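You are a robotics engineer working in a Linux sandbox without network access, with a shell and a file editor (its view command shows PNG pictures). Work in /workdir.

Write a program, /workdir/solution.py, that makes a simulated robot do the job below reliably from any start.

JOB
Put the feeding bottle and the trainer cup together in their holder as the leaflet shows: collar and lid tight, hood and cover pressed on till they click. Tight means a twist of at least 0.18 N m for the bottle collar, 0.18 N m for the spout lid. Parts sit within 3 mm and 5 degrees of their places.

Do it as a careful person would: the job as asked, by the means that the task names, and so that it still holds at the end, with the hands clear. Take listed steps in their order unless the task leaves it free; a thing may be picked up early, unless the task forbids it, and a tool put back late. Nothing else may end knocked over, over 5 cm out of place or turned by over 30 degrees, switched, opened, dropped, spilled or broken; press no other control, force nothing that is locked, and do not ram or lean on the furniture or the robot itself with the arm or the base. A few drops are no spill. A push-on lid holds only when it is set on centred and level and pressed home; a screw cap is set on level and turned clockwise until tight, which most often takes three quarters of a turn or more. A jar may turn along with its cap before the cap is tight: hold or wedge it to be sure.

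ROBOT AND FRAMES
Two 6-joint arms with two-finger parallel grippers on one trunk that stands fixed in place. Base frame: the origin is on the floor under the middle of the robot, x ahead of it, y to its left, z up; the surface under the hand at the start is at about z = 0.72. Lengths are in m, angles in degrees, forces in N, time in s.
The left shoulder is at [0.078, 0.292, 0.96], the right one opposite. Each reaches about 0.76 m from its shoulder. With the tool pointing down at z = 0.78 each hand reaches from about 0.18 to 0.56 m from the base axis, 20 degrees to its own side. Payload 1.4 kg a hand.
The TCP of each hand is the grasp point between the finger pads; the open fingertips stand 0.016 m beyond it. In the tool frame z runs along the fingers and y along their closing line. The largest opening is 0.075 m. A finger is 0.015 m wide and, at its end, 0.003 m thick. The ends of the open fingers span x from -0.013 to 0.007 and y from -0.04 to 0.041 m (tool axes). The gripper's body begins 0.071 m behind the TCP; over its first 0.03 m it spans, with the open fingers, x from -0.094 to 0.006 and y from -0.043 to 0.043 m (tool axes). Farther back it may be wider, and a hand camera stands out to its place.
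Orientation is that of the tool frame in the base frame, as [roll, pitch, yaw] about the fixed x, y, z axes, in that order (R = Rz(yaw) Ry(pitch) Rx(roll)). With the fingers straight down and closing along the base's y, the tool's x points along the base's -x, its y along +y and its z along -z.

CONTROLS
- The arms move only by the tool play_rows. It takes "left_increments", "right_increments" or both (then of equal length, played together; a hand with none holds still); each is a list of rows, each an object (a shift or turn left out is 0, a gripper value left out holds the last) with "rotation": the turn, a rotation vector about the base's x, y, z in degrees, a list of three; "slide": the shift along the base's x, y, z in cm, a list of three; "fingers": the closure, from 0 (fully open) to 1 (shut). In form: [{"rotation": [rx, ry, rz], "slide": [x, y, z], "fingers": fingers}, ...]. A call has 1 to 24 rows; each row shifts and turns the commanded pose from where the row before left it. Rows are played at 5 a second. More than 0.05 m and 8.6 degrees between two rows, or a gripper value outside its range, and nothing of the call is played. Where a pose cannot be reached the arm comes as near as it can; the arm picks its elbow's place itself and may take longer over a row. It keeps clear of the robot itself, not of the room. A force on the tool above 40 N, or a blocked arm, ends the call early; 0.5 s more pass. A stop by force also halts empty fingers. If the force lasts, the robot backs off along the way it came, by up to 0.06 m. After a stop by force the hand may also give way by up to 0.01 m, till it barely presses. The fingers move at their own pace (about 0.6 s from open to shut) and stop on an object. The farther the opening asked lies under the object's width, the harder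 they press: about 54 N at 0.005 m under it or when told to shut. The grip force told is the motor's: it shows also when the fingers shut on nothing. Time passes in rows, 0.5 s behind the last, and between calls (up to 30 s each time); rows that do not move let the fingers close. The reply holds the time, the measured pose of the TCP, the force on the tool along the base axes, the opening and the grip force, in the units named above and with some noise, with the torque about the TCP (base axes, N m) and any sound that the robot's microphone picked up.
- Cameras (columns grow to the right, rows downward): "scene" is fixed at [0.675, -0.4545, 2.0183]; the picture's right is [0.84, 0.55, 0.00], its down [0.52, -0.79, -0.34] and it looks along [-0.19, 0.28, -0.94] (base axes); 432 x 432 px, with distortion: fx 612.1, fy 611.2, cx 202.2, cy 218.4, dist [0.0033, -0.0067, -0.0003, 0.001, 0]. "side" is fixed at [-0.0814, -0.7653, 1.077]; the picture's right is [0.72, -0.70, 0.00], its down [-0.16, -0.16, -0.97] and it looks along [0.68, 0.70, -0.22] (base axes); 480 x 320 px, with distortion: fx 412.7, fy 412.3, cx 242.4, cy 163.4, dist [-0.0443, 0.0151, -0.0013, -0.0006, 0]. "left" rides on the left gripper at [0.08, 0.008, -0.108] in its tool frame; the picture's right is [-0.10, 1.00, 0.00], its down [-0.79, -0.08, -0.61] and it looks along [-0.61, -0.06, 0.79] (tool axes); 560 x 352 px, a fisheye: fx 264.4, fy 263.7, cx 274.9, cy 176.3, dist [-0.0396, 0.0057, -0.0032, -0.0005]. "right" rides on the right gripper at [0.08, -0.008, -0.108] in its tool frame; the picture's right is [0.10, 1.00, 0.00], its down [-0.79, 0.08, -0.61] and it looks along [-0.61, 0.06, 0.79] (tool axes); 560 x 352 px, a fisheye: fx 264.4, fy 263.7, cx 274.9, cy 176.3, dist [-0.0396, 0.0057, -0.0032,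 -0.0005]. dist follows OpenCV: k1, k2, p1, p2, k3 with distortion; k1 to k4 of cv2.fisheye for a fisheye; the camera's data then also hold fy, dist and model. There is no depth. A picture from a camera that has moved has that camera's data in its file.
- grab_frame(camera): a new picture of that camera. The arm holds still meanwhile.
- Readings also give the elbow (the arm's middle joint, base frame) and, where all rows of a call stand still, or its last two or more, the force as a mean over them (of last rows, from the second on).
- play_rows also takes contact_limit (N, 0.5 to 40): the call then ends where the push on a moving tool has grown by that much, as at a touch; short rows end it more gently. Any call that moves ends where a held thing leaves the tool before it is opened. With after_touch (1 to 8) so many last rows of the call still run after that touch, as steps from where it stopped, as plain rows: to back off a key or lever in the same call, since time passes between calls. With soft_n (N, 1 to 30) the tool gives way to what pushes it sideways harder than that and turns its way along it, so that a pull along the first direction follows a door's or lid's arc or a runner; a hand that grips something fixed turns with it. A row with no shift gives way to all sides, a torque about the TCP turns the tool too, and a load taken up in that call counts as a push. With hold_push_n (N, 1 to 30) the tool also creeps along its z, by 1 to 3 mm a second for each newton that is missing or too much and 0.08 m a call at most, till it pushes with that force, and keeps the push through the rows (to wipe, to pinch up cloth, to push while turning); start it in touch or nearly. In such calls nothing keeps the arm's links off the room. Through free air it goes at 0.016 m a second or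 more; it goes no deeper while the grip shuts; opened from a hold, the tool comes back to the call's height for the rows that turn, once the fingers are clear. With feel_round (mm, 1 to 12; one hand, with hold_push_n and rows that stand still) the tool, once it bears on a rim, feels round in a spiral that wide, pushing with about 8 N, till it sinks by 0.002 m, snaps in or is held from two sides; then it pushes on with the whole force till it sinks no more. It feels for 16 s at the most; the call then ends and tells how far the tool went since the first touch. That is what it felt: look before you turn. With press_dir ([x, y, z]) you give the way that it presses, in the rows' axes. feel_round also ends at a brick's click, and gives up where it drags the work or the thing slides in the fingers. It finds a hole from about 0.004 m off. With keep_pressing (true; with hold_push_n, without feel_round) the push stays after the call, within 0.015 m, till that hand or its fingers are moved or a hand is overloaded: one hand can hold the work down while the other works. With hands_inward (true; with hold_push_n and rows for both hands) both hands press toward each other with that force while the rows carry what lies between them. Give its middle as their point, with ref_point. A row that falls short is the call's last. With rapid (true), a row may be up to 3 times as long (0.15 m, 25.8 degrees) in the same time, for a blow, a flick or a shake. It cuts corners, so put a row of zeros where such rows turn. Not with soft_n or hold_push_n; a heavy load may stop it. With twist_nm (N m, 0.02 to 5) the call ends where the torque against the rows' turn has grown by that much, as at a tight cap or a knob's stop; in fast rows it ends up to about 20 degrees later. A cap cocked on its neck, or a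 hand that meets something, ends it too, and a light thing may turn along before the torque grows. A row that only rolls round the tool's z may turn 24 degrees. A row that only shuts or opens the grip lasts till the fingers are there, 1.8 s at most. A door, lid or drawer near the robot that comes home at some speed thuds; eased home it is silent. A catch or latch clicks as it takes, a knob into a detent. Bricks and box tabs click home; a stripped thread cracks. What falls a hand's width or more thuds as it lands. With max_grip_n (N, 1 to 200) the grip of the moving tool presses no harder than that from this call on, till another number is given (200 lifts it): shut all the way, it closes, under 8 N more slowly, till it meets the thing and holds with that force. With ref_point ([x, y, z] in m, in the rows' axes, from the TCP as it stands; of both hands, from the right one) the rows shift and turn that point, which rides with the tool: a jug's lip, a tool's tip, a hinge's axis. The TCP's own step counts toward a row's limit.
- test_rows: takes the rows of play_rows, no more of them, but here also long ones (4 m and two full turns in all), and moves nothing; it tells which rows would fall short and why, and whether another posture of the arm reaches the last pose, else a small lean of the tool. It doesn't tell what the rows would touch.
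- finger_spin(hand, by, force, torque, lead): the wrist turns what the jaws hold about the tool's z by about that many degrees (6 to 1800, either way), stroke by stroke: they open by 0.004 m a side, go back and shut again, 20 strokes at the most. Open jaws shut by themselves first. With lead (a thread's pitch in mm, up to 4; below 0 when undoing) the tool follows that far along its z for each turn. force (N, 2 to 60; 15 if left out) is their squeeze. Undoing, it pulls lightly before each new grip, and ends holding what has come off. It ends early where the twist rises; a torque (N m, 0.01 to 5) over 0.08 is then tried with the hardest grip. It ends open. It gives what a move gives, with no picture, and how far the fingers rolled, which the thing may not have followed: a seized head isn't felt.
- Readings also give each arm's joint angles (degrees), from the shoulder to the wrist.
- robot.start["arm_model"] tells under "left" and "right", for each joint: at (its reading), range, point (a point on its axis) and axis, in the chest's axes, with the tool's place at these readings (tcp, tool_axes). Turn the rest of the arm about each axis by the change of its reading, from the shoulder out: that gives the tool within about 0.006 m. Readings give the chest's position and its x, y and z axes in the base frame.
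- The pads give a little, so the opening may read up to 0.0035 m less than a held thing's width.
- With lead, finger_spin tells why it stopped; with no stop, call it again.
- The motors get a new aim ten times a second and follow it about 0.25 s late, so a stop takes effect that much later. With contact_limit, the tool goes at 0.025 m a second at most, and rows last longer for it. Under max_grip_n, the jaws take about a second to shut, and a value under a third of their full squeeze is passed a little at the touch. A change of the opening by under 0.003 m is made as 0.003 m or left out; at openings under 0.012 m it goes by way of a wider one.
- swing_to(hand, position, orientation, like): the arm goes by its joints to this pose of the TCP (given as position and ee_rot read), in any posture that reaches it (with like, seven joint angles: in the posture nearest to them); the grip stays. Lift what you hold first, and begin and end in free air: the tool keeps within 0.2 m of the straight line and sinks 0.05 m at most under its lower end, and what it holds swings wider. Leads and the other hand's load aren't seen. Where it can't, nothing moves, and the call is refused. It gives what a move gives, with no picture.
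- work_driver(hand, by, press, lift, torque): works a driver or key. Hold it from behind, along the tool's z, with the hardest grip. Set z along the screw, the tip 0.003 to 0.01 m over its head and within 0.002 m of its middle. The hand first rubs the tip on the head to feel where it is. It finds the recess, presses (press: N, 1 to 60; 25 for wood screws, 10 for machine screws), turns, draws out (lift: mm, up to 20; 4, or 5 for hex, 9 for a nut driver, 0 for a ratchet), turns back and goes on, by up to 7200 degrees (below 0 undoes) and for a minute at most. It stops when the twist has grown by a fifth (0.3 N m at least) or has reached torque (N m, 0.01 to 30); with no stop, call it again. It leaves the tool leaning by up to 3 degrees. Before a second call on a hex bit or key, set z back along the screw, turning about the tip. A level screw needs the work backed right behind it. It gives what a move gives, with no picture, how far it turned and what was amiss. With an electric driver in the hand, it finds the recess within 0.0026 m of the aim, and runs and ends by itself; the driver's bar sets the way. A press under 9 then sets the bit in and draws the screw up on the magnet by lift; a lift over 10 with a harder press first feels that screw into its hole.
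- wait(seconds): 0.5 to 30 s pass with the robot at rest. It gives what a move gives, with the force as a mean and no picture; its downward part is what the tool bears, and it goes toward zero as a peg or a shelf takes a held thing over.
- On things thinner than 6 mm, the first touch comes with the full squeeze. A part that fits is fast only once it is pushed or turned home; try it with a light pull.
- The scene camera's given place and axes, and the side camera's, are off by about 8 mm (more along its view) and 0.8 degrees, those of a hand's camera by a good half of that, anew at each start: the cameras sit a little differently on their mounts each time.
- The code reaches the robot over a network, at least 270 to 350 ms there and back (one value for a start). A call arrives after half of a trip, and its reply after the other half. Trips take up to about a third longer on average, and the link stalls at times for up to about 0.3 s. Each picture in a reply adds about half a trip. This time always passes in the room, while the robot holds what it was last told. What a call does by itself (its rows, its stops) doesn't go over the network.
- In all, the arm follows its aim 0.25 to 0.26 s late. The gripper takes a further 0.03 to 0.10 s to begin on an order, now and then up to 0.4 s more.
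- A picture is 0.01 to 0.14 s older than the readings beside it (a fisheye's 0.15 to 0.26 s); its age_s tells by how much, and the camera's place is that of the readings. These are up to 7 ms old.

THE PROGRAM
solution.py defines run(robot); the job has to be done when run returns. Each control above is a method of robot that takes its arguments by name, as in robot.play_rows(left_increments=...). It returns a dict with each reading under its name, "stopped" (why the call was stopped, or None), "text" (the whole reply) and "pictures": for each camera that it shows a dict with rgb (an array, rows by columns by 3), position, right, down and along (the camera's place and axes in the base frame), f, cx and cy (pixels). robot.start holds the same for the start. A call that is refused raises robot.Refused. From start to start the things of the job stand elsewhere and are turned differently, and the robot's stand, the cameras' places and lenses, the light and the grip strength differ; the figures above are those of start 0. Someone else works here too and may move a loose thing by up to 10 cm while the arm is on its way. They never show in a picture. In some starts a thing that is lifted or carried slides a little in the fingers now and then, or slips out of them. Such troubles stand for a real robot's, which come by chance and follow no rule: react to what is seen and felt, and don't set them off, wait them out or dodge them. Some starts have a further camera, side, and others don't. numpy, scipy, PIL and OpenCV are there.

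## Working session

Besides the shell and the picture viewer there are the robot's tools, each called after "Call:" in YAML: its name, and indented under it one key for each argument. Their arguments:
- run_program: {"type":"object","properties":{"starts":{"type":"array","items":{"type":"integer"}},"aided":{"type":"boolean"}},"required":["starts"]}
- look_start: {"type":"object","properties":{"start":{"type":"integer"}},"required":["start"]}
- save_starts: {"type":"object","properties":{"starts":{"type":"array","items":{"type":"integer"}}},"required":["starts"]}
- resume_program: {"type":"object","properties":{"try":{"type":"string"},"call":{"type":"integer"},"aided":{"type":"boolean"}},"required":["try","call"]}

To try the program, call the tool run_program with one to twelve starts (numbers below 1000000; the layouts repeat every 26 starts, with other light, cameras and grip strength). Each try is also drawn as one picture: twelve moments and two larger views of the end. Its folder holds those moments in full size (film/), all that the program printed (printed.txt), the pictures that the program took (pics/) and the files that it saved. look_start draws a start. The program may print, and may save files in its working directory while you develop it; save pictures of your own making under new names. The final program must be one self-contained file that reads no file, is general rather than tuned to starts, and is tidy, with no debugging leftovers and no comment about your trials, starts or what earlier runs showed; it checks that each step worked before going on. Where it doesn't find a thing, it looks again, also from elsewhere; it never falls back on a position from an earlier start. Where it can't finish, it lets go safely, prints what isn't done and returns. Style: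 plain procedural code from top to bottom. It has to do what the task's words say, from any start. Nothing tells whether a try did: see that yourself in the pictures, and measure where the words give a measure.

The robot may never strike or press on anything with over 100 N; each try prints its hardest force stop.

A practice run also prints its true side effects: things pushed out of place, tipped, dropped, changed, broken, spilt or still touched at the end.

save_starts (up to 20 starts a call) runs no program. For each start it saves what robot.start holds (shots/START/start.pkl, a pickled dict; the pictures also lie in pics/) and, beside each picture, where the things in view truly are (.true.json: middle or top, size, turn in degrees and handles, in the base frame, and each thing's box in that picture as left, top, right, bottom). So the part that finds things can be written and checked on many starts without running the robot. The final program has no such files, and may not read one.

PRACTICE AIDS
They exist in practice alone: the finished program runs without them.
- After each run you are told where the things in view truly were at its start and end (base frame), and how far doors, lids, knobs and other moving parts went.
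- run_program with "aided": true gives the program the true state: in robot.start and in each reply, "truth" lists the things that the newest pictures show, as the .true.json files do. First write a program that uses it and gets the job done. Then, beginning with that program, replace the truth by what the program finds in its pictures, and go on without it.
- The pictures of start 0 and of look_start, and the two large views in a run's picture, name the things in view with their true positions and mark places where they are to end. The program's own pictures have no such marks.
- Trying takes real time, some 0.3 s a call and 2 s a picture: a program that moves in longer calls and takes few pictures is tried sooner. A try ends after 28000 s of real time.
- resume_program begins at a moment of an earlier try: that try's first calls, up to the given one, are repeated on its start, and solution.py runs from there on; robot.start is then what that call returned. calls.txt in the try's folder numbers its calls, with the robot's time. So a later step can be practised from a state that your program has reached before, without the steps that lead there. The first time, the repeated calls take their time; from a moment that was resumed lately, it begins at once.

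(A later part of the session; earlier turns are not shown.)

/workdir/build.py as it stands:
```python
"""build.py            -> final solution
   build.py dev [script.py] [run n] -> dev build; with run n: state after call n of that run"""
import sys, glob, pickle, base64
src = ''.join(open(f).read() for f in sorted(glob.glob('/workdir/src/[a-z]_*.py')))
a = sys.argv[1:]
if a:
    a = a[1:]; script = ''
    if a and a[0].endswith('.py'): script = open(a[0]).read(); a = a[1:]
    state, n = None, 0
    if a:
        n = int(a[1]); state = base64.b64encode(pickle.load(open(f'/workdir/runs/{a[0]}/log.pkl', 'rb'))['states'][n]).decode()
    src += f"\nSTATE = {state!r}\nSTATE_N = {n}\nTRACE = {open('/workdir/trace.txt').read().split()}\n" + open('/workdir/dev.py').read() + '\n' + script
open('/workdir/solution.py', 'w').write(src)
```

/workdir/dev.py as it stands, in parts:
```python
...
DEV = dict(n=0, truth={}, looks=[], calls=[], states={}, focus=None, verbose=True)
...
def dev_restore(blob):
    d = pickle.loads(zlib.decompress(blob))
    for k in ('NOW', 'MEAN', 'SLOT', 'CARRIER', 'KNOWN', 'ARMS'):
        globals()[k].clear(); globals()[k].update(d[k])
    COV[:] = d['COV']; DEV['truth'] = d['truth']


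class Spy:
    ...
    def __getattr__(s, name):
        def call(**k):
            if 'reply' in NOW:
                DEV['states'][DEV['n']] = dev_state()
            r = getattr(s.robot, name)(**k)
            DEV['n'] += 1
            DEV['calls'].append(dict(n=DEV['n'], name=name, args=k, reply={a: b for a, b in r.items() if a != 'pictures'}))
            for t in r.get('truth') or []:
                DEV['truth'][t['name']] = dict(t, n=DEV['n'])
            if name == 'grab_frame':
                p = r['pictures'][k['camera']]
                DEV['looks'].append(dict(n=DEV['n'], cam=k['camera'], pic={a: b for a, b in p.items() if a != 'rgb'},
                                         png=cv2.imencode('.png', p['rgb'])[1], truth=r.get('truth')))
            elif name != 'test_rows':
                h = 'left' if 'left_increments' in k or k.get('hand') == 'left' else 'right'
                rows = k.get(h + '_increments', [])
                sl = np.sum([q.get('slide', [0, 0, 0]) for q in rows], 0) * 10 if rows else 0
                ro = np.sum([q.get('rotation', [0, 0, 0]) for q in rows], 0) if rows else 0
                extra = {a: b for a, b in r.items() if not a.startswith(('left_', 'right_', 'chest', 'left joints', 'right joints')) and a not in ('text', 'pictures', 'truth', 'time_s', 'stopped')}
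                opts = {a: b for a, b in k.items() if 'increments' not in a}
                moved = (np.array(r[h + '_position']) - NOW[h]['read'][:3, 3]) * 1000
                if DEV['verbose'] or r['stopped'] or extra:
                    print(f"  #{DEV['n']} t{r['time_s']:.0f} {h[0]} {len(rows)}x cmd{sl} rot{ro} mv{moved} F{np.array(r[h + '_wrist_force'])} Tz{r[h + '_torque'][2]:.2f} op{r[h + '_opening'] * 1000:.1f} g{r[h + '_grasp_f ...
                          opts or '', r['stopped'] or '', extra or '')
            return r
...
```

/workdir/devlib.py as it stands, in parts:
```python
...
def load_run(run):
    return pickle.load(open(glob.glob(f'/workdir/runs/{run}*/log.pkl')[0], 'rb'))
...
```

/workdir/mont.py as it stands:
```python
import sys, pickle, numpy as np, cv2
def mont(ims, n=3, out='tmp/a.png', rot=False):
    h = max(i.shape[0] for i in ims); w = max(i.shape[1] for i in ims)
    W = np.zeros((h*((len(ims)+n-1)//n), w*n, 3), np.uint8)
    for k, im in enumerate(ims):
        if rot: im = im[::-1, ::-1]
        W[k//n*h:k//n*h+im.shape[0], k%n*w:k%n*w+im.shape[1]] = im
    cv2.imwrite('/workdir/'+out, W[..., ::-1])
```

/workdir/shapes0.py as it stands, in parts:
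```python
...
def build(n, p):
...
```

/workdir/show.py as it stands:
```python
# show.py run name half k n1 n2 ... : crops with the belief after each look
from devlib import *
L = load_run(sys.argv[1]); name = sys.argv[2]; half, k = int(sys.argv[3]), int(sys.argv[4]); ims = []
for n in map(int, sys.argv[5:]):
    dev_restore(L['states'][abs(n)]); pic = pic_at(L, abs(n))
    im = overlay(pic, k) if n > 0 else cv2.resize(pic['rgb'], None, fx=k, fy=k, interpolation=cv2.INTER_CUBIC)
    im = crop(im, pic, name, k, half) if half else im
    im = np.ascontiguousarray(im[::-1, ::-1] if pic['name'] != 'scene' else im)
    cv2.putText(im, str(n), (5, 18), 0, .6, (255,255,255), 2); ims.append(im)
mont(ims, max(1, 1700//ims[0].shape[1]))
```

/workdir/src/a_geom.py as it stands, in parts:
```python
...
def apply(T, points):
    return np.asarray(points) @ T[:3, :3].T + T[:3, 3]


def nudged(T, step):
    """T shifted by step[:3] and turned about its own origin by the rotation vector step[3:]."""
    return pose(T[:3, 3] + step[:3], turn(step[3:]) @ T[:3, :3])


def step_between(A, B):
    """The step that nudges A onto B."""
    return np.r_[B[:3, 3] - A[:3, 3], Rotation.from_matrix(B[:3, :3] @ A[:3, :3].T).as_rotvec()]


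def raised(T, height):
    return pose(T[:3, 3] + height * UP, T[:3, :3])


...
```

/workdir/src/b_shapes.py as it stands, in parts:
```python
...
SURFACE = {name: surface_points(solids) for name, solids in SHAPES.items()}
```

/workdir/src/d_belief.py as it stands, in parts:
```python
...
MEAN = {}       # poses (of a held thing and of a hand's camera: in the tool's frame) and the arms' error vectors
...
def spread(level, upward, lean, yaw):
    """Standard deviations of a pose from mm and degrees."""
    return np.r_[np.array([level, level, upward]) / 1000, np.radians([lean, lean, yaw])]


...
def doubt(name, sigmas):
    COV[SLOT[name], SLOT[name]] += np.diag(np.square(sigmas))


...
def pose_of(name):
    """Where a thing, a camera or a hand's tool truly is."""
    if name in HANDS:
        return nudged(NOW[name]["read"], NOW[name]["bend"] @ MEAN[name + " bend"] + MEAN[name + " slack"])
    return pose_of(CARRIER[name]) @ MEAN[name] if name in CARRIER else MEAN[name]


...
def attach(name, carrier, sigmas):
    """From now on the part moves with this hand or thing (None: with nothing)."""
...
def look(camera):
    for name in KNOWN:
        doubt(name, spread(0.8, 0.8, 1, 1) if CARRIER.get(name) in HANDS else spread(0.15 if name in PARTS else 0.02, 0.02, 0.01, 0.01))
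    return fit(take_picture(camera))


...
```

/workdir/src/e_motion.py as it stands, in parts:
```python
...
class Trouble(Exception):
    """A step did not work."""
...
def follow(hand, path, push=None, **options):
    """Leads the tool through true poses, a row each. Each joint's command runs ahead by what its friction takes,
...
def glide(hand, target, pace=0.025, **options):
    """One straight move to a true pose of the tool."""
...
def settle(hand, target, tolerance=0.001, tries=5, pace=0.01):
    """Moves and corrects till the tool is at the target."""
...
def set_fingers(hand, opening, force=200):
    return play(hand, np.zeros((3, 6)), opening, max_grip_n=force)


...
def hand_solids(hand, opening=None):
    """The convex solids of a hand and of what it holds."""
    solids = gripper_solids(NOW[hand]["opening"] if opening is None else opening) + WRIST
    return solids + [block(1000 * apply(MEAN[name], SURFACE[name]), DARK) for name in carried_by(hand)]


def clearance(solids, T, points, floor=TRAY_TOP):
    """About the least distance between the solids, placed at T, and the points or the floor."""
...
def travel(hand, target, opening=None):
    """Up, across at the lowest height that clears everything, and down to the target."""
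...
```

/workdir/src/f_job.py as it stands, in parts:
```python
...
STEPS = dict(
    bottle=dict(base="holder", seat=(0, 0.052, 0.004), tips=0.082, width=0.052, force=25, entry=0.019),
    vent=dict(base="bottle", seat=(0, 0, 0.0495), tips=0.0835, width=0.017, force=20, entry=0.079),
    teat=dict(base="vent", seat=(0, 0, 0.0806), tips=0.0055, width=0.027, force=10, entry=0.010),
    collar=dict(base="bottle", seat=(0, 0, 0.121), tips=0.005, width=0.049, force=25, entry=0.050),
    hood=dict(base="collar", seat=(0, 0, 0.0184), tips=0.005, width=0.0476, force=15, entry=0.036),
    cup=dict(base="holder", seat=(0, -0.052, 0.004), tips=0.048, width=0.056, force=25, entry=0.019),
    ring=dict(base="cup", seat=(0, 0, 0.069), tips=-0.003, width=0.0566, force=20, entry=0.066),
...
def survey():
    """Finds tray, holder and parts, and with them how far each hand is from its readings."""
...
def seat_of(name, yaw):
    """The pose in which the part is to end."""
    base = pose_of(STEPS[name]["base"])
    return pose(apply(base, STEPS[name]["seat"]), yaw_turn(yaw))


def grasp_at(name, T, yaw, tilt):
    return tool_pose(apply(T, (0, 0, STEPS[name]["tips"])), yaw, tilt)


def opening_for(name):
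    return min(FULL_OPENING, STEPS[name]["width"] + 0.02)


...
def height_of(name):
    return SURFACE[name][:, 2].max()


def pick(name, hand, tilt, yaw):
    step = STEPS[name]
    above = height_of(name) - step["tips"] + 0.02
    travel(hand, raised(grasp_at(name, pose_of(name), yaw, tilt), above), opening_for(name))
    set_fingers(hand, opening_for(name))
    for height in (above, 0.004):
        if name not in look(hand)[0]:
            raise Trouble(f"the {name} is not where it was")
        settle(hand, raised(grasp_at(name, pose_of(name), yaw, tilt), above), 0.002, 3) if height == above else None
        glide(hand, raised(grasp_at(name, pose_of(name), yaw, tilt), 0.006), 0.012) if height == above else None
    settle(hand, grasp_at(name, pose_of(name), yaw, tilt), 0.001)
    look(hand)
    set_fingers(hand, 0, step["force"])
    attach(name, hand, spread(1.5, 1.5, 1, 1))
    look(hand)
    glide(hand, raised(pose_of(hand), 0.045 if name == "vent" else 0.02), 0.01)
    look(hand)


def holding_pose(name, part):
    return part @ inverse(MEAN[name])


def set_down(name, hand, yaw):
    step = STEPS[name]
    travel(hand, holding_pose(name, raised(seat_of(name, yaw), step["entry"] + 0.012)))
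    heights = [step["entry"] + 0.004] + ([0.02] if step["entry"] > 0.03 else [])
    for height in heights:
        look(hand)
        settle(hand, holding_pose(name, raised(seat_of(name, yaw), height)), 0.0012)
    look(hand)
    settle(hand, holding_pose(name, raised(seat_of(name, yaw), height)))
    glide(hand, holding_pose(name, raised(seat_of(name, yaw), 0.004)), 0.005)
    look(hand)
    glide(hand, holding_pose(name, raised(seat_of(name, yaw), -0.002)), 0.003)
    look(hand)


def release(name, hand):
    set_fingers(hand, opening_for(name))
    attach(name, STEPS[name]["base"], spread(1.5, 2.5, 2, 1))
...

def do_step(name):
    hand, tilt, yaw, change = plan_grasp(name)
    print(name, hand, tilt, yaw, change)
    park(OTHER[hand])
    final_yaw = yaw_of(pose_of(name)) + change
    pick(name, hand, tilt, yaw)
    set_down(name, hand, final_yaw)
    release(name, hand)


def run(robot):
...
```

```bash
cd /workdir; sed -i "s/if not a.startswith(('left_', 'right_', 'chest', /if not a.startswith(('stopped', 'left_', 'right_', 'chest', /" dev.py; grep -v -E '^(time_s|left_|right_|chest|left joints)' runs/010_start0/printed.txt | cut -c1-330 | head -62
```

```text
== #0 survey
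  #16 t42 l 17x cmd[ 116.5 -349.8 -175.2] rot[ -0.8 -12.2 -24.2] mv[ 115.3 -346.8 -172.1] F[-3.1  3.2  0.1] Tz0.01 op0.0 g39   
  #17 t43 l 2x cmd[ -7.2   5.5 -40.5] rot[ 1.   0.7 -0.6] mv[ -1.9   1.  -36.4] F[0.4 0.7 1.2] Tz0.01 op0.0 g39   
 #18 fit left ok:bottle,collar,cover,holder,hood,left,lid,ring,tray bad:teat
  #19 t46 l 3x cmd[ -4.   -3.3 -26.1] rot[-0.1 -0.2  1. ] mv[ -3.9  -2.7 -26.6] F[0.8 0.7 2.3] Tz-0.02 op0.0 g39   
  #20 t47 l 1x cmd[ 5.8 -1.   4. ] rot[-0.5  0.2  0.5] mv[ 0.7  1.4 -1. ] F[-1.2  1.7  0.8] Tz-0.03 op0.0 g40   
  #21 t48 l 1x cmd[ 2.9 -4.7  8.6] rot[-1.2 -1.5 -1.3] mv[ 3.5 -3.   1.6] F[ 1.6 -1.9 -1.7] Tz0.04 op0.0 g39   
  #22 t49 l 1x cmd[-5.3  4.9  0.3] rot[0.4 1.2 1.2] mv[-2.   1.9  1.8] F[ 1.9 -1.1 -0.7] Tz-0.04 op0.0 g40   
  #23 t50 l 1x cmd[-1.2 -0.5 -7.8] rot[ 0.3  0.3 -0.5] mv[-1.3  0.7 -1.3] F[-0.1 -0.7  1.3] Tz0.00 op0.0 g39   
  #24 t52 l 4x cmd[ 2.9 -2.4 -8.8] rot[-0.  -0.4 -0. ] mv[ 1.1 -1.1 -5.1] F[-1.9  2.2  2.9] Tz0.02 op0.0 g40   
  #25 t53 l 3x cmd[-5.4  3.6 -4.2] rot[ 0.7  1.1 -0. ] mv[-0.5 -0.7  0. ] F[-1.8  1.6  6.3] Tz-0.03 op0.0 g39   
  #26 t55 l 4x cmd[0. 0. 0.] rot[0. 0. 0.] mv[0.1 0.  0. ] F[-2.   1.5  5.2] Tz0.05 op0.0 g39   
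2 dev [-0.4 -0.7 -0.   0.  -0.  -0.2] [-2.4, 1.77, 5.44] [-0.03, -0.02, 0.05]
  #27 t56 l 3x cmd[-8.2  5.5 -7.3] rot[ 1.1  1.7 -0. ] mv[-0.2  0.9 -0.1] F[-0.8  0.7  7.6] Tz0.03 op0.0 g39   
  #28 t58 l 4x cmd[0. 0. 0.] rot[0. 0. 0.] mv[0. 0. 0.] F[-0.8  0.2  8.9] Tz-0.01 op0.0 g39   
5 dev [-0.6  0.2 -0.1  0.1  0.2 -0.1] [-0.92, 0.22, 8.16] [0.06, 0.05, -0.01]
  #29 t59 l 3x cmd[-14.2   9.5 -11.4] rot[ 1.8  2.9 -0. ] mv[-0.4  0.4 -0.5] F[-1.4  0.9 12.8] Tz-0.01 op0.0 g40   
  #30 t61 l 4x cmd[0. 0. 0.] rot[0. 0. 0.] mv[0. 0. 0.] F[-1.1  1.1 12.3] Tz0.00 op0.0 g40   
10 dev [-1.   0.5 -0.6  0.1  0.3 -0.1] [-1.93, 0.92, 12.67] [-0.02, -0.03, 0.0]
  #31 t62 l 3x cmd[-14.    9.4 -10.3] rot[ 1.8  2.8 -0. ] mv[-0.7 -0.2 -0.6] F[-2.3  2.9 17.9] Tz0.02 op0.0 g40   
  #32 t64 l 4x cmd[0. 0. 0.] rot[0. 0. 0.] mv[0. 0. 0.] F[-2.   1.4 17.8] Tz-0.02 op0.0 g39   
15 dev [-1.8  0.3 -1.3  0.2  0.4 -0.2] [-2.66, 1.86, 18.2] [-0.05, -0.06, -0.02]
  #33 t65 l 3x cmd[-14.2   9.6  -9.3] rot[1.8 2.7 0. ] mv[-0.3  0.6 -0.5] F[-2.1  0.5 21.9] Tz0.00 op0.0 g39   
  #34 t67 l 4x cmd[0. 0. 0.] rot[0. 0. 0.] mv[0. 0. 0.] F[-2.4  1.8 22.9] Tz0.00 op0.0 g39   
20 dev [-2.1  0.9 -1.8  0.5  0.8 -0.2] [-2.27, 1.56, 22.65] [-0.03, -0.1, 0.0]
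  #35 t68 l 3x cmd[-13.9   9.3  -8.3] rot[1.7 2.6 0. ] mv[-2.6  2.  -2.1] F[-2.   1.  25.2] Tz-0.01 op0.0 g40   
  #36 t70 l 4x cmd[0. 0. 0.] rot[0. 0. 0.] mv[0. 0. 0.] F[-1.9  1.1 27.7] Tz0.00 op0.0 g38   
25 dev [-4.7  2.8 -4.   0.8  1.2 -0.1] [-1.48, 0.52, 26.79] [0.0, -0.02, 0.0]
  #37 t71 l 3x cmd[ 15.6 -10.5   8.6] rot[-1.9 -3.  -0. ] mv[ 2.7 -2.   2.2] F[-3.1  1.7 22.6] Tz0.06 op0.0 g39   
  #38 t73 l 4x cmd[0. 0. 0.] rot[0. 0. 0.] mv[ 0.  -0.1  0. ] F[-1.8  1.2 23.4] Tz-0.02 op0.0 g40   
20 dev [-2.1  0.7 -1.7  0.4  0.7 -0.2] [-2.73, 1.45, 23.41] [-0.1, -0.07, -0.02]
  #39 t74 l 3x cmd[ 26.4 -17.6  19.2] rot[-3.2 -5.1 -0. ] mv[ 0.6 -0.9  0.9] F[-0.2 -0.3 14.4] Tz0.02 op0.0 g39   
  #40 t76 l 4x cmd[0. 0. 0.] rot[0. 0. 0.] mv[0. 0. 0.] F[-0.8  1.  14.1] Tz0.01 op0.0 g39   
10 dev [-1.5 -0.2 -0.8  0.2  0.4 -0.2] [-0.73, 0.27, 14.44] [-0.02, 0.04, 0.01]
  #41 t78 l 3x cmd[ 21.5 -14.3  18.4] rot[-2.8 -4.3  0. ] mv[ 0.5 -0.9  0.9] F[-1.2  0.   7.1] Tz-0.01 op0.0 g39   
  #42 t79 l 4x cmd[0. 0. 0.] rot[0. 0. 0.] mv[0. 0. 0.] F[ 0.4 -0.2  6.2] Tz-0.02 op0.0 g39   
2 dev [-1.  -1.2  0.2  0.1  0.2 -0.2] [0.33, 0.07, 6.67] [0.04, 0.06, -0.02]
  #43 t80 l 1x cmd[ 7.1 -0.4 19. ] rot[-1.  -1.8  0.2] mv[0.6 1.8 3. ] F[ 2.1 -2.6 -2.2] Tz0.02 op0.0 g40   
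  #44 t81 l 1x cmd[ 0.3 -0.1  0.9] rot[ 0.4 -0.4  0.2] mv[-1.   1.1  0.2] F[ 2.1 -1.3 -1.5] Tz0.00 op0.0 g40   
  #45 t82 l 1x cmd[ 6.6 -6.   4.9] rot[-0.9 -0.9 -0.7] mv[ 1.4 -1.5  1.5] F[-1.5  1.6 -1.8] Tz0.00 op0.0 g40   
  #46 t83 l 1x cmd[ -1.8   1.4 -15.5] rot[-0.2  1.1  0.8] mv[ 4.4 -3.2 -1.9] F[-2.4  0.8  1.5] Tz0.04 op0.0 g39   
  #47 t84 l 1x cmd[-11.9   9.9  -5.8] rot[ 2.5  1.6 -0.7] mv[-3.9  3.2 -2.8] F[-0.7 -0.1  4. ] Tz0.04 op0.0 g40   
  #48 t88 l 12x cmd[0. 0. 0.] rot[0. 0. 0.] mv[-0.2 -0.3 -0.3] F[-1.8  1.2  7.2] Tz-0.02 op0.0 g39 {'hold_push_n': 5, 'press_dir': [0, 0, -1]}  
  #49 t89 l 4x cmd[0. 0. 0.] rot[0. 0. 0.] mv[0. 0. 0.] F[-2.   0.8  7.5] Tz0.04 op0.0 g40   
5 dev [ 0.1 -0.3 -0.1  0.1  0.1 -0.2] [-1.69, 0.9, 7.22] [-0.05, 0.05, 0.04]
  #50 t92 l 12x cmd[0. 0. 0.] rot[0. 0. 0.] mv[ 0.1 -0.2 -0.8] F[-6.   4.1 17. ] Tz0.03 op0.0 g39 {'hold_push_n': 15, 'press_dir': [0, 0, -1]}  
  #51 t94 l 4x cmd[0. 0. 0.] rot[0. 0. 0.] mv[0.1 0.  0. ] F[-5.4  4.3 17.4] Tz0.02 op0.0 g39   
15 dev [ 0.3 -0.5 -0.9  0.1  0.  -0.2] [-5.83, 3.87, 17.37] [-0.05, 0.04, 0.02]
  #52 t97 l 12x cmd[0. 0. 0.] rot[0. 0. 0.] mv[ 0.2  0.  -0.5] F[-8.5  5.8 26.4] Tz0.00 op0.0 g39 {'hold_push_n': 25, 'press_dir': [0, 0, -1]}  
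  #53 t99 l 4x cmd[0. 0. 0.] rot[0. 0. 0.] mv[-0.1 -0.1  0. ] F[-9.   6.2 26. ] Tz0.01 op0.0 g40   
25 dev [ 0.4 -0.6 -1.5  0.3  0.2 -0.2] [-8.79, 5.81, 26.07] [-0.03, 0.1, 0.01]
  #54 t100 l 1x cmd[ 0.  0. 10.] rot[0. 0. 0.] mv[-0.1 -0.1  0.5] F[-5.3  3.4 19.6] Tz0.03 op0.0 g39   
  #55 t101 l 1x cmd[ 0.  0. 10.] rot[0. 0. 0.] mv[-0.2  0.1  0.5] F[-2.8  1.4 14.2] Tz0.01 op0.0 g40   
  #56 t102 l 1x cmd[ 0.  0. 10.] rot[0. 0. 0.] mv[0.2 0.  0.6] F[ 0.5 -1.1  6.5] Tz0.01 op0.0 g39   
  #57 t103 l 1x cmd[ 0.  0. 10.] rot[0. 0. 0.] mv[-0.1 -0.1  0.4] F[ 1.3 -1.7  1.3] Tz0.01 op0.0 g39   
  #58 t104 l 1x cmd[ 0.  0. 10.] rot[0. 0. 0.] mv[-6.3  4.6  2.8] F[ 1.4 -1.3 -1.7] Tz-0.02 op0.0 g39   
  #59 t105 l 1x cmd[ 0.  0. 10.] rot[0. 0. 0.] mv[-0.8  0.8 10.3] F[ 1.4 -1.2 -1.8] Tz-0.04 op0.0 g39   
  #60 t106 l 2x cmd[ 16.7 -10.3  19.6] rot[-3.4 -3.7  1.2] mv[12.3 -8.6 18.2] F[ 0.1  0.2 -0.9] Tz-0.05 op0.0 g40   
  #61 t108 l 2x cmd[-10.5   6.4 -17.6] rot[ 1.9  3.1 -1.2] mv[-4.3  4.6 -8. ] F[-1.4  0.3  0.9] Tz0.03 op0.0 g39   
  #62 t109 l 1x cmd[ 3.2 -4.1  0.1] rot[-0.1 -1.1  0.6] mv[ 0.6 -1.8 -1.1] F[-1.4  1.4  0.9] Tz0.02 op0.0 g40   
  #63 t110 l 1x cmd[-4.1  4.7 -2.4] rot[ 0.2  1.4 -0.7] mv[-1.9  2.  -1.4] F[0.1 0.3 0.1] Tz-0.02 op0.0 g39   
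  #64 t112 l 12x cmd[   0.    0. -120.] rot[0. 0. 0.] mv[  2.2  -0.9 -20.8] F[ 0.4 -0.3  0.7] Tz0.01 op0.0 g40 {'contact_limit': 8} stopped in row 4 (left hand): the force on the tool changed by as much as was asked; the commanded pose now lies on the row's line, as far along as the tool got {'stopped in row 4 (left hand)': "the
```

View /workdir/runs/010_start0/film.png

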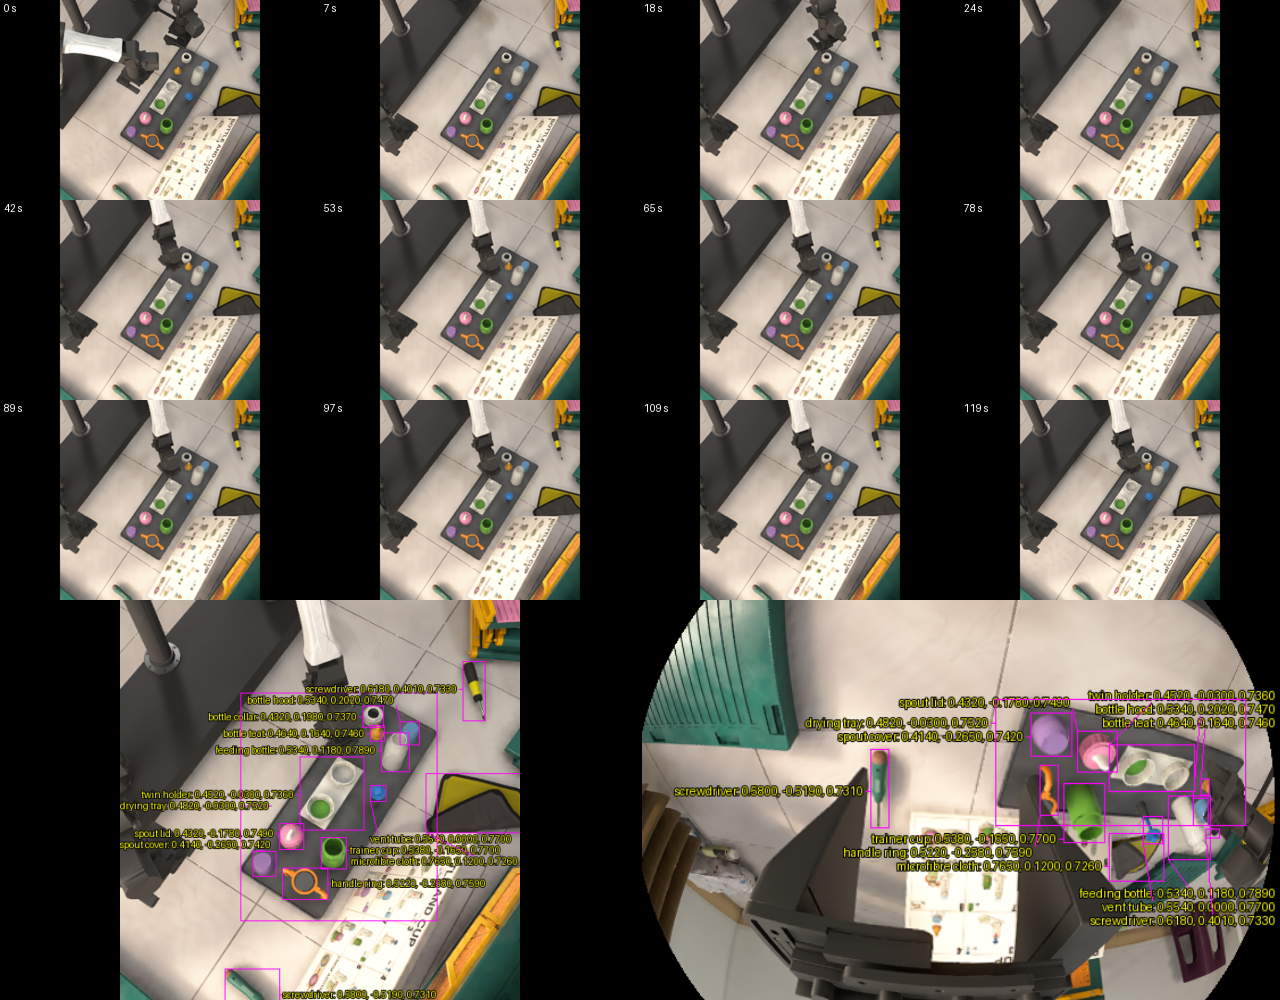

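```bash
cd /workdir; ls runs/010_start0 runs/010_start0/film; cat > t1.py <<'EOF'
from devlib import *
L=load_run('010')
for c in L['calls'][:22]:
    t=[t for t in c['reply'].get('truth') or [] if t['name']=='bottle teat']
    print(c['n'],c['name'],t[0]['centre'] if t else '', c['reply'].get('left_position'))
dev_restore(L['states'][15]); A=pose_of('left'); sol=hand_solids('left'); P=apply(pose_of('teat'),SURFACE['teat'])
dev_restore(L['states'][16]); B=pose_of('left')
print([round(clearance(sol,nudged(A,s*step_between(A,B)),P,-1)*1000) for s in np.linspace(0,1,15)])
EOF
python3 t1.py
```

```text
runs/010_start0:
calls.txt
film
film.png
log.pkl
pics
printed.txt
solution.py

runs/010_start0/film:
00_0s.png
01_7s.png
02_18s.png
03_24s.png
04_42s.png
05_53s.png
06_65s.png
07_78s.png
08_89s.png
09_97s.png
10_109s.png
11_119s.png
1 play_rows [0.432, 0.115, 0.746] [0.2882, 0.4199, 0.9776]
2 play_rows [0.432, 0.115, 0.746] [0.2883, 0.4203, 0.9781]
3 grab_frame [0.432, 0.115, 0.746] None
4 play_rows [0.432, 0.115, 0.746] [0.389, 0.0634, 0.9363]
5 play_rows [0.432, 0.115, 0.746] [0.3906, 0.065, 0.9387]
6 grab_frame [0.432, 0.115, 0.746] None
7 play_rows [0.432, 0.115, 0.746] [0.4198, 0.1424, 0.9452]
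8 grab_frame [0.432, 0.115, 0.746] None
9 play_rows [0.432, 0.115, 0.746] [0.2819, 0.4196, 0.9791]
10 play_rows [0.432, 0.115, 0.746] [0.2819, 0.42, 0.9786]
11 play_rows [0.432, 0.115, 0.746] [0.282, 0.42, 0.9787]
12 grab_frame [0.432, 0.115, 0.746] None
13 play_rows [0.432, 0.115, 0.746] [0.282, 0.4201, 0.9789]
14 grab_frame [0.432, 0.115, 0.746] None
15 play_rows [0.432, 0.115, 0.746] [0.2821, 0.4203, 0.979]
16 play_rows [0.464, 0.164, 0.746] [0.3974, 0.0735, 0.8069]
17 play_rows [0.464, 0.164, 0.746] [0.3955, 0.0745, 0.7705]
18 grab_frame [0.464, 0.164, 0.746] None
19 play_rows [0.464, 0.164, 0.746] [0.3916, 0.0718, 0.7439]
20 play_rows [0.464, 0.164, 0.746] [0.3923, 0.0732, 0.7429]
21 play_rows [0.464, 0.164, 0.746] [0.3958, 0.0702, 0.7445]
22 play_rows [0.464, 0.164, 0.746] [0.3938, 0.0721, 0.7463]
[40, 40, 40, 40, 40, 40, 40, 40, 40, 40, 40, 40, 40, 40, 26]
```

```bash
cd /workdir
python3 - <<'EOF'
p='src/f_job.py'; s=open(p).read()
s=s.replace('seat=(0, 0.052, 0.004)','seat=(0, 0.052, 0.005)').replace('seat=(0, -0.052, 0.004)','seat=(0, -0.052, 0.005)').replace("width=0.027, force=10","width=0.027, force=4")
a=s.index('def pick('); b=s.index('def do_step')
s=s[:a]+'''def pick(name, hand, tilt, yaw):
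    step = STEPS[name]
    above = height_of(name) - step["tips"] + 0.02
    travel(hand, raised(grasp_at(name, pose_of(name), yaw, tilt), above), opening_for(name))
    set_fingers(hand, opening_for(name))
    for height in (0.006, 0):
        if name not in look(hand)[0]:
            raise Trouble(f"the {name} is not where it was")
        if height:
            settle(hand, raised(grasp_at(name, pose_of(name), yaw, tilt), above), 0.002)
        settle(hand, raised(grasp_at(name, pose_of(name), yaw, tilt), height), 0.001 + height / 4)
    look(hand)
    set_fingers(hand, 0, step["force"])
    attach(name, hand, spread(1.5, 1.5, 1, 1))
    look(hand)
    glide(hand, raised(pose_of(hand), 0.045 if name == "vent" else 0.02), 0.008)
    look(hand)


def holding_pose(name, part):
    return part @ inverse(MEAN[name])


def set_down(name, hand, yaw):
    step = STEPS[name]
    travel(hand, holding_pose(name, raised(seat_of(name, yaw), step["entry"] + 0.012)))
    for height in [step["entry"] + 0.004] * 2 + [0.02] * (step["entry"] > 0.03) + [0.005]:
        look(hand)
        settle(hand, holding_pose(name, raised(seat_of(name, yaw), height)), 0.0008, pace=0.006)
    look(hand)
    glide(hand, holding_pose(name, raised(seat_of(name, yaw), -0.002)), 0.002)
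    look(hand)


def release(name, hand):
    set_fingers(hand, opening_for(name))
    attach(name, STEPS[name]["base"], spread(1.5, 2.5, 2, 1))
    doubt(STEPS[name]["base"], spread(0.7, 0.2, 1, 0))
    look(hand)
    glide(hand, raised(pose_of(hand), 0.03), 0.01)
    look(hand)


'''+s[b:]
s=s.replace('''    set_down(name, hand, final_yaw)
    release(name, hand)''','''    set_down(name, hand, final_yaw)
    if name not in ("collar", "lid"):
        release(name, hand)
    return hand''')
open(p,'w').write(s)
EOF
cat > s1.py <<'EOF'
def script():
    DEV['verbose'] = False
    survey()
    DEV['verbose'] = True
    for n in ('bottle','vent','teat','collar'): do_step(n)
EOF
python3 build.py dev s1.py; sed -i 's/print(f" #{DEV\[.n.\]} fit {pic\[.name.\]} ok:{.,..join(sorted(good))} bad:{.,..join(sorted(bad))}")/print(f" #{DEV['"'"'n'"'"']} fit {pic['"'"'name'"'"']} unconfirmed:{[n for n in names if n not in good]} bad:{sorted(bad)}")/' dev.py; grep -n "fit {pic" dev.py; python3 build.py dev s1.py
```

```text
73:        print(f" #{DEV['n']} fit {pic['name']} unconfirmed:{[n for n in names if n not in good]} bad:{sorted(bad)}")
```

Call:
run_program:
  starts: [26]
  aided: true

```text
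start 26: the program ran to its end; ended at 263 s after 182 calls; force stops 0; side effects: fb collar is still touched; picture: runs/011_start26/film.png
truly, at the start (base frame, m): feeding bottle middle [0.534, 0.118, 0.789], turned -90.0 degrees; vent tube middle [0.554, 0.0, 0.77], turned -90.0 degrees; bottle teat middle [0.432, 0.115, 0.746], turned -90.0 degrees; trainer cup middle [0.538, -0.165, 0.77], turned -90.0 degrees; handle ring middle [0.522, -0.258, 0.759], turned 0.0 degrees; bottle collar middle [0.432, 0.198, 0.737], turned -90.0 degrees; bottle hood middle [0.534, 0.202, 0.747], turned -90.0 degrees; spout lid middle [0.432, -0.178, 0.749], turned -90.0 degrees; spout cover middle [0.414, -0.265, 0.742], turned -90.0 degrees; twin holder middle [0.452, -0.03, 0.736], turned -90.0 degrees; drying tray middle [0.482, -0.03, 0.752], turned -90.0 degrees; leaflet middle [0.72, -0.25, 0.853], turned -89.0 degrees; screwdriver middle [0.58, -0.519, 0.731], turned 84.0 degrees
truly, at the end (base frame, m): feeding bottle middle [0.451, 0.022, 0.794], turned -106.0 degrees; vent tube middle [0.451, 0.022, 0.826], turned -76.0 degrees; bottle teat middle [0.452, 0.021, 0.882], turned -120.0 degrees; trainer cup middle [0.538, -0.165, 0.77], turned -90.0 degrees; handle ring middle [0.522, -0.258, 0.759], turned 0.0 degrees; bottle collar middle [0.451, 0.022, 0.864], turned -105.0 degrees; bottle hood middle [0.534, 0.202, 0.747], turned -90.0 degrees; spout lid middle [0.432, -0.178, 0.749], turned -90.0 degrees; spout cover middle [0.414, -0.265, 0.742], turned -90.0 degrees; twin holder middle [0.452, -0.03, 0.736], turned -90.0 degrees; drying tray middle [0.482, -0.03, 0.752], turned -90.0 degrees; screwdriver middle [0.58, -0.519,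 0.731], turned 84.0 degrees; microfibre cloth middle [0.765, 0.12, 0.726], its own corners [[0.659, 0.159, 0.723], [0.681, 0.022, 0.732], [0.786, 0.189, 0.728], [0.846, 0.219, 0.724]], 62% lying open; leaflet middle [0.72, -0.25, 0.853], turned -89.0 degrees
truly, parts that move: right pink door pivot pin slides from 0 (shut) to 8 (open) mm: -0 at the start, -0 to -0 on the way, -0 at the end; left teal door pivot pin slides from 0 (shut) to 8 (open) mm: -0 at the start, -0 to -0 on the way, -0 at the end; left pink door pivot pin slides from 0 (shut) to 8 (open) mm: -0 at the start, -0 to -0 on the way, -0 at the end; left orange cabinet door turns from 0 (shut) to 150 (open) degrees: 0 at the start, 0 to 0 on the way, 0 at the end; loose left panel upper front barb slides from 0 (shut) to 4 (open) mm: -0 at the start, -0 to -0 on the way, -0 at the end; loose right panel upper rear barb slides from 0 (shut) to 4 (open) mm: -0 at the start, -0 to -0 on the way, -0 at the end; left orange door handle screw turns from 0 (shut) to 720 (open) degrees: 0 at the start, 0 to 0 on the way, 0 at the end; left teal door handle screw turns from 0 (shut) to 720 (open) degrees: -0 at the start, -0 to -0 on the way, -0 at the end
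] mv[-4.8  2.4 -3.2] F[-0.3  1.2 -0.8] Tz-0.03 op47.2 g22   
  #166 t245 l 1x cmd[ 5.3 -1.7 -3.1] rot[-0.1  0.1  0.3] mv[ 3.2 -2.3  8.2] F[-5.4  2.9 -1.5] Tz0.00 op47.2 g22   
 #167 fit left unconfirmed:[] bad:[]
       collar true[ -1.  51. 185.] yaw-105.0 tilt1 err[-1.4  1.   0.3] lean0.4 on left
       bottle true[ 0. 52.  5.] yaw-106.0 tilt0 err[ 0.4 -0.2  0.4] lean3.5 on holder
  #168 t247 l 1x cmd[ 0.8  3.9 -9.9] rot[0.9 0.3 0.1] mv[ 2.2  2.2 -5.1] F[ 1.8 -1.   1.5] Tz0.01 op47.2 g23   
  #169 t248 l 1x cmd[-7.5 -3.2  1.2] rot[-0.2  1.2 -1. ] mv[-5.2  0.1 -3. ] F[ 0.2 -1.1  0.8] Tz0.04 op47.2 g22   
  #170 t249 l 1x cmd[ 6.2 -1.3  5.6] rot[-0.  -1.5  0.6] mv[ 2.6 -0.8  3.1] F[-3.5  3.5 -1.3] Tz-0.05 op47.2 g22   
 #171 fit left unconfirmed:[] bad:[]
       collar true[ -2.  53. 180.] yaw-105.0 tilt1 err[-0.5  0.6  0.2] lean0.3 on left
       bottle true[ 0. 52.  5.] yaw-106.0 tilt0 err[ 0.5 -0.1  0.4] lean3.5 on holder
  #172 t252 l 6x cmd[ -2.1   0.4 -39.2] rot[-0.7  0.6 -0.1] mv[  0.7  -1.4 -32.2] F[ 2.3 -1.4  1.9] Tz0.01 op47.2 g22   
  #173 t253 l 1x cmd[ 0.9  2.5 -1. ] rot[ 0.2  0.1 -0.2] mv[-0.3  1.7 -3.6] F[ 2.3 -2.8  0.3] Tz0.02 op47.2 g22   
  #174 t254 l 1x cmd[ 0.6 -1.9  6.4] rot[-0.2 -0.1 -0.1] mv[-1.3  0.4  1.3] F[-3.7  3.  -0.7] Tz-0.01 op47.2 g22   
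  #175 t256 l 1x cmd[0.5 0.  1.1] rot[-0.6 -0.6  0.4] mv[ 2.1 -2.4  0.6] F[-0.2 -0.5 -0.3] Tz-0.04 op47.2 g22   
  #176 t257 l 1x cmd[-1.4  3.8 -0. ] rot[1.3 0.3 0.3] mv[-1.2  2.9 -0.2] F[ 0.7 -1.5  0.2] Tz-0.04 op47.2 g22   
 #177 fit left unconfirmed:[] bad:[]
       collar true[ -3.  53. 145.] yaw-105.0 tilt1 err[-0.8  0.8  0.7] lean0.2 on left
       bottle true[ 0. 52.  5.] yaw-106.0 tilt0 err[ 0.6 -0.1  0.4] lean3.6 on holder
  #178 t259 l 3x cmd[  1.9   0.2 -20.9] rot[-0.   0.   0.4] mv[  2.   -0.7 -12.7] F[ 1.5 -0.8  1.2] Tz-0.04 op47.2 g22   
  #179 t260 l 1x cmd[-3.  -0.7 -1.3] rot[-0.1  0.7 -0.2] mv[-1.3 -0.5 -1.6] F[ 0.2 -0.1  1. ] Tz-0.02 op47.2 g22   
 #180 fit left unconfirmed:[] bad:[]
       collar true[ -2.  52. 132.] yaw-105.0 tilt1 err[-0.6  1.   0.2] lean0.1 on left
       bottle true[ 0. 52.  5.] yaw-106.0 tilt0 err[ 0.7 -0.2  0.4] lean3.6 on holder
  #181 t263 l 4x cmd[ 1.1 -0.7 -7.5] rot[-0.4 -0.2 -0.6] mv[ 0.9 -0.2 -5.2] F[-0.9 -0.1  2.6] Tz0.02 op47.2 g23   
 #182 fit left unconfirmed:[] bad:[]
       collar true[ -1.  52. 127.] yaw-105.0 tilt0 err[-0.8  0.8 -0.1] lean0.6 on left
       bottle true[-1. 52.  5.] yaw-106.0 tilt0 err[ 1.8 -0.4  0.4] lean3.6 on holder
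```

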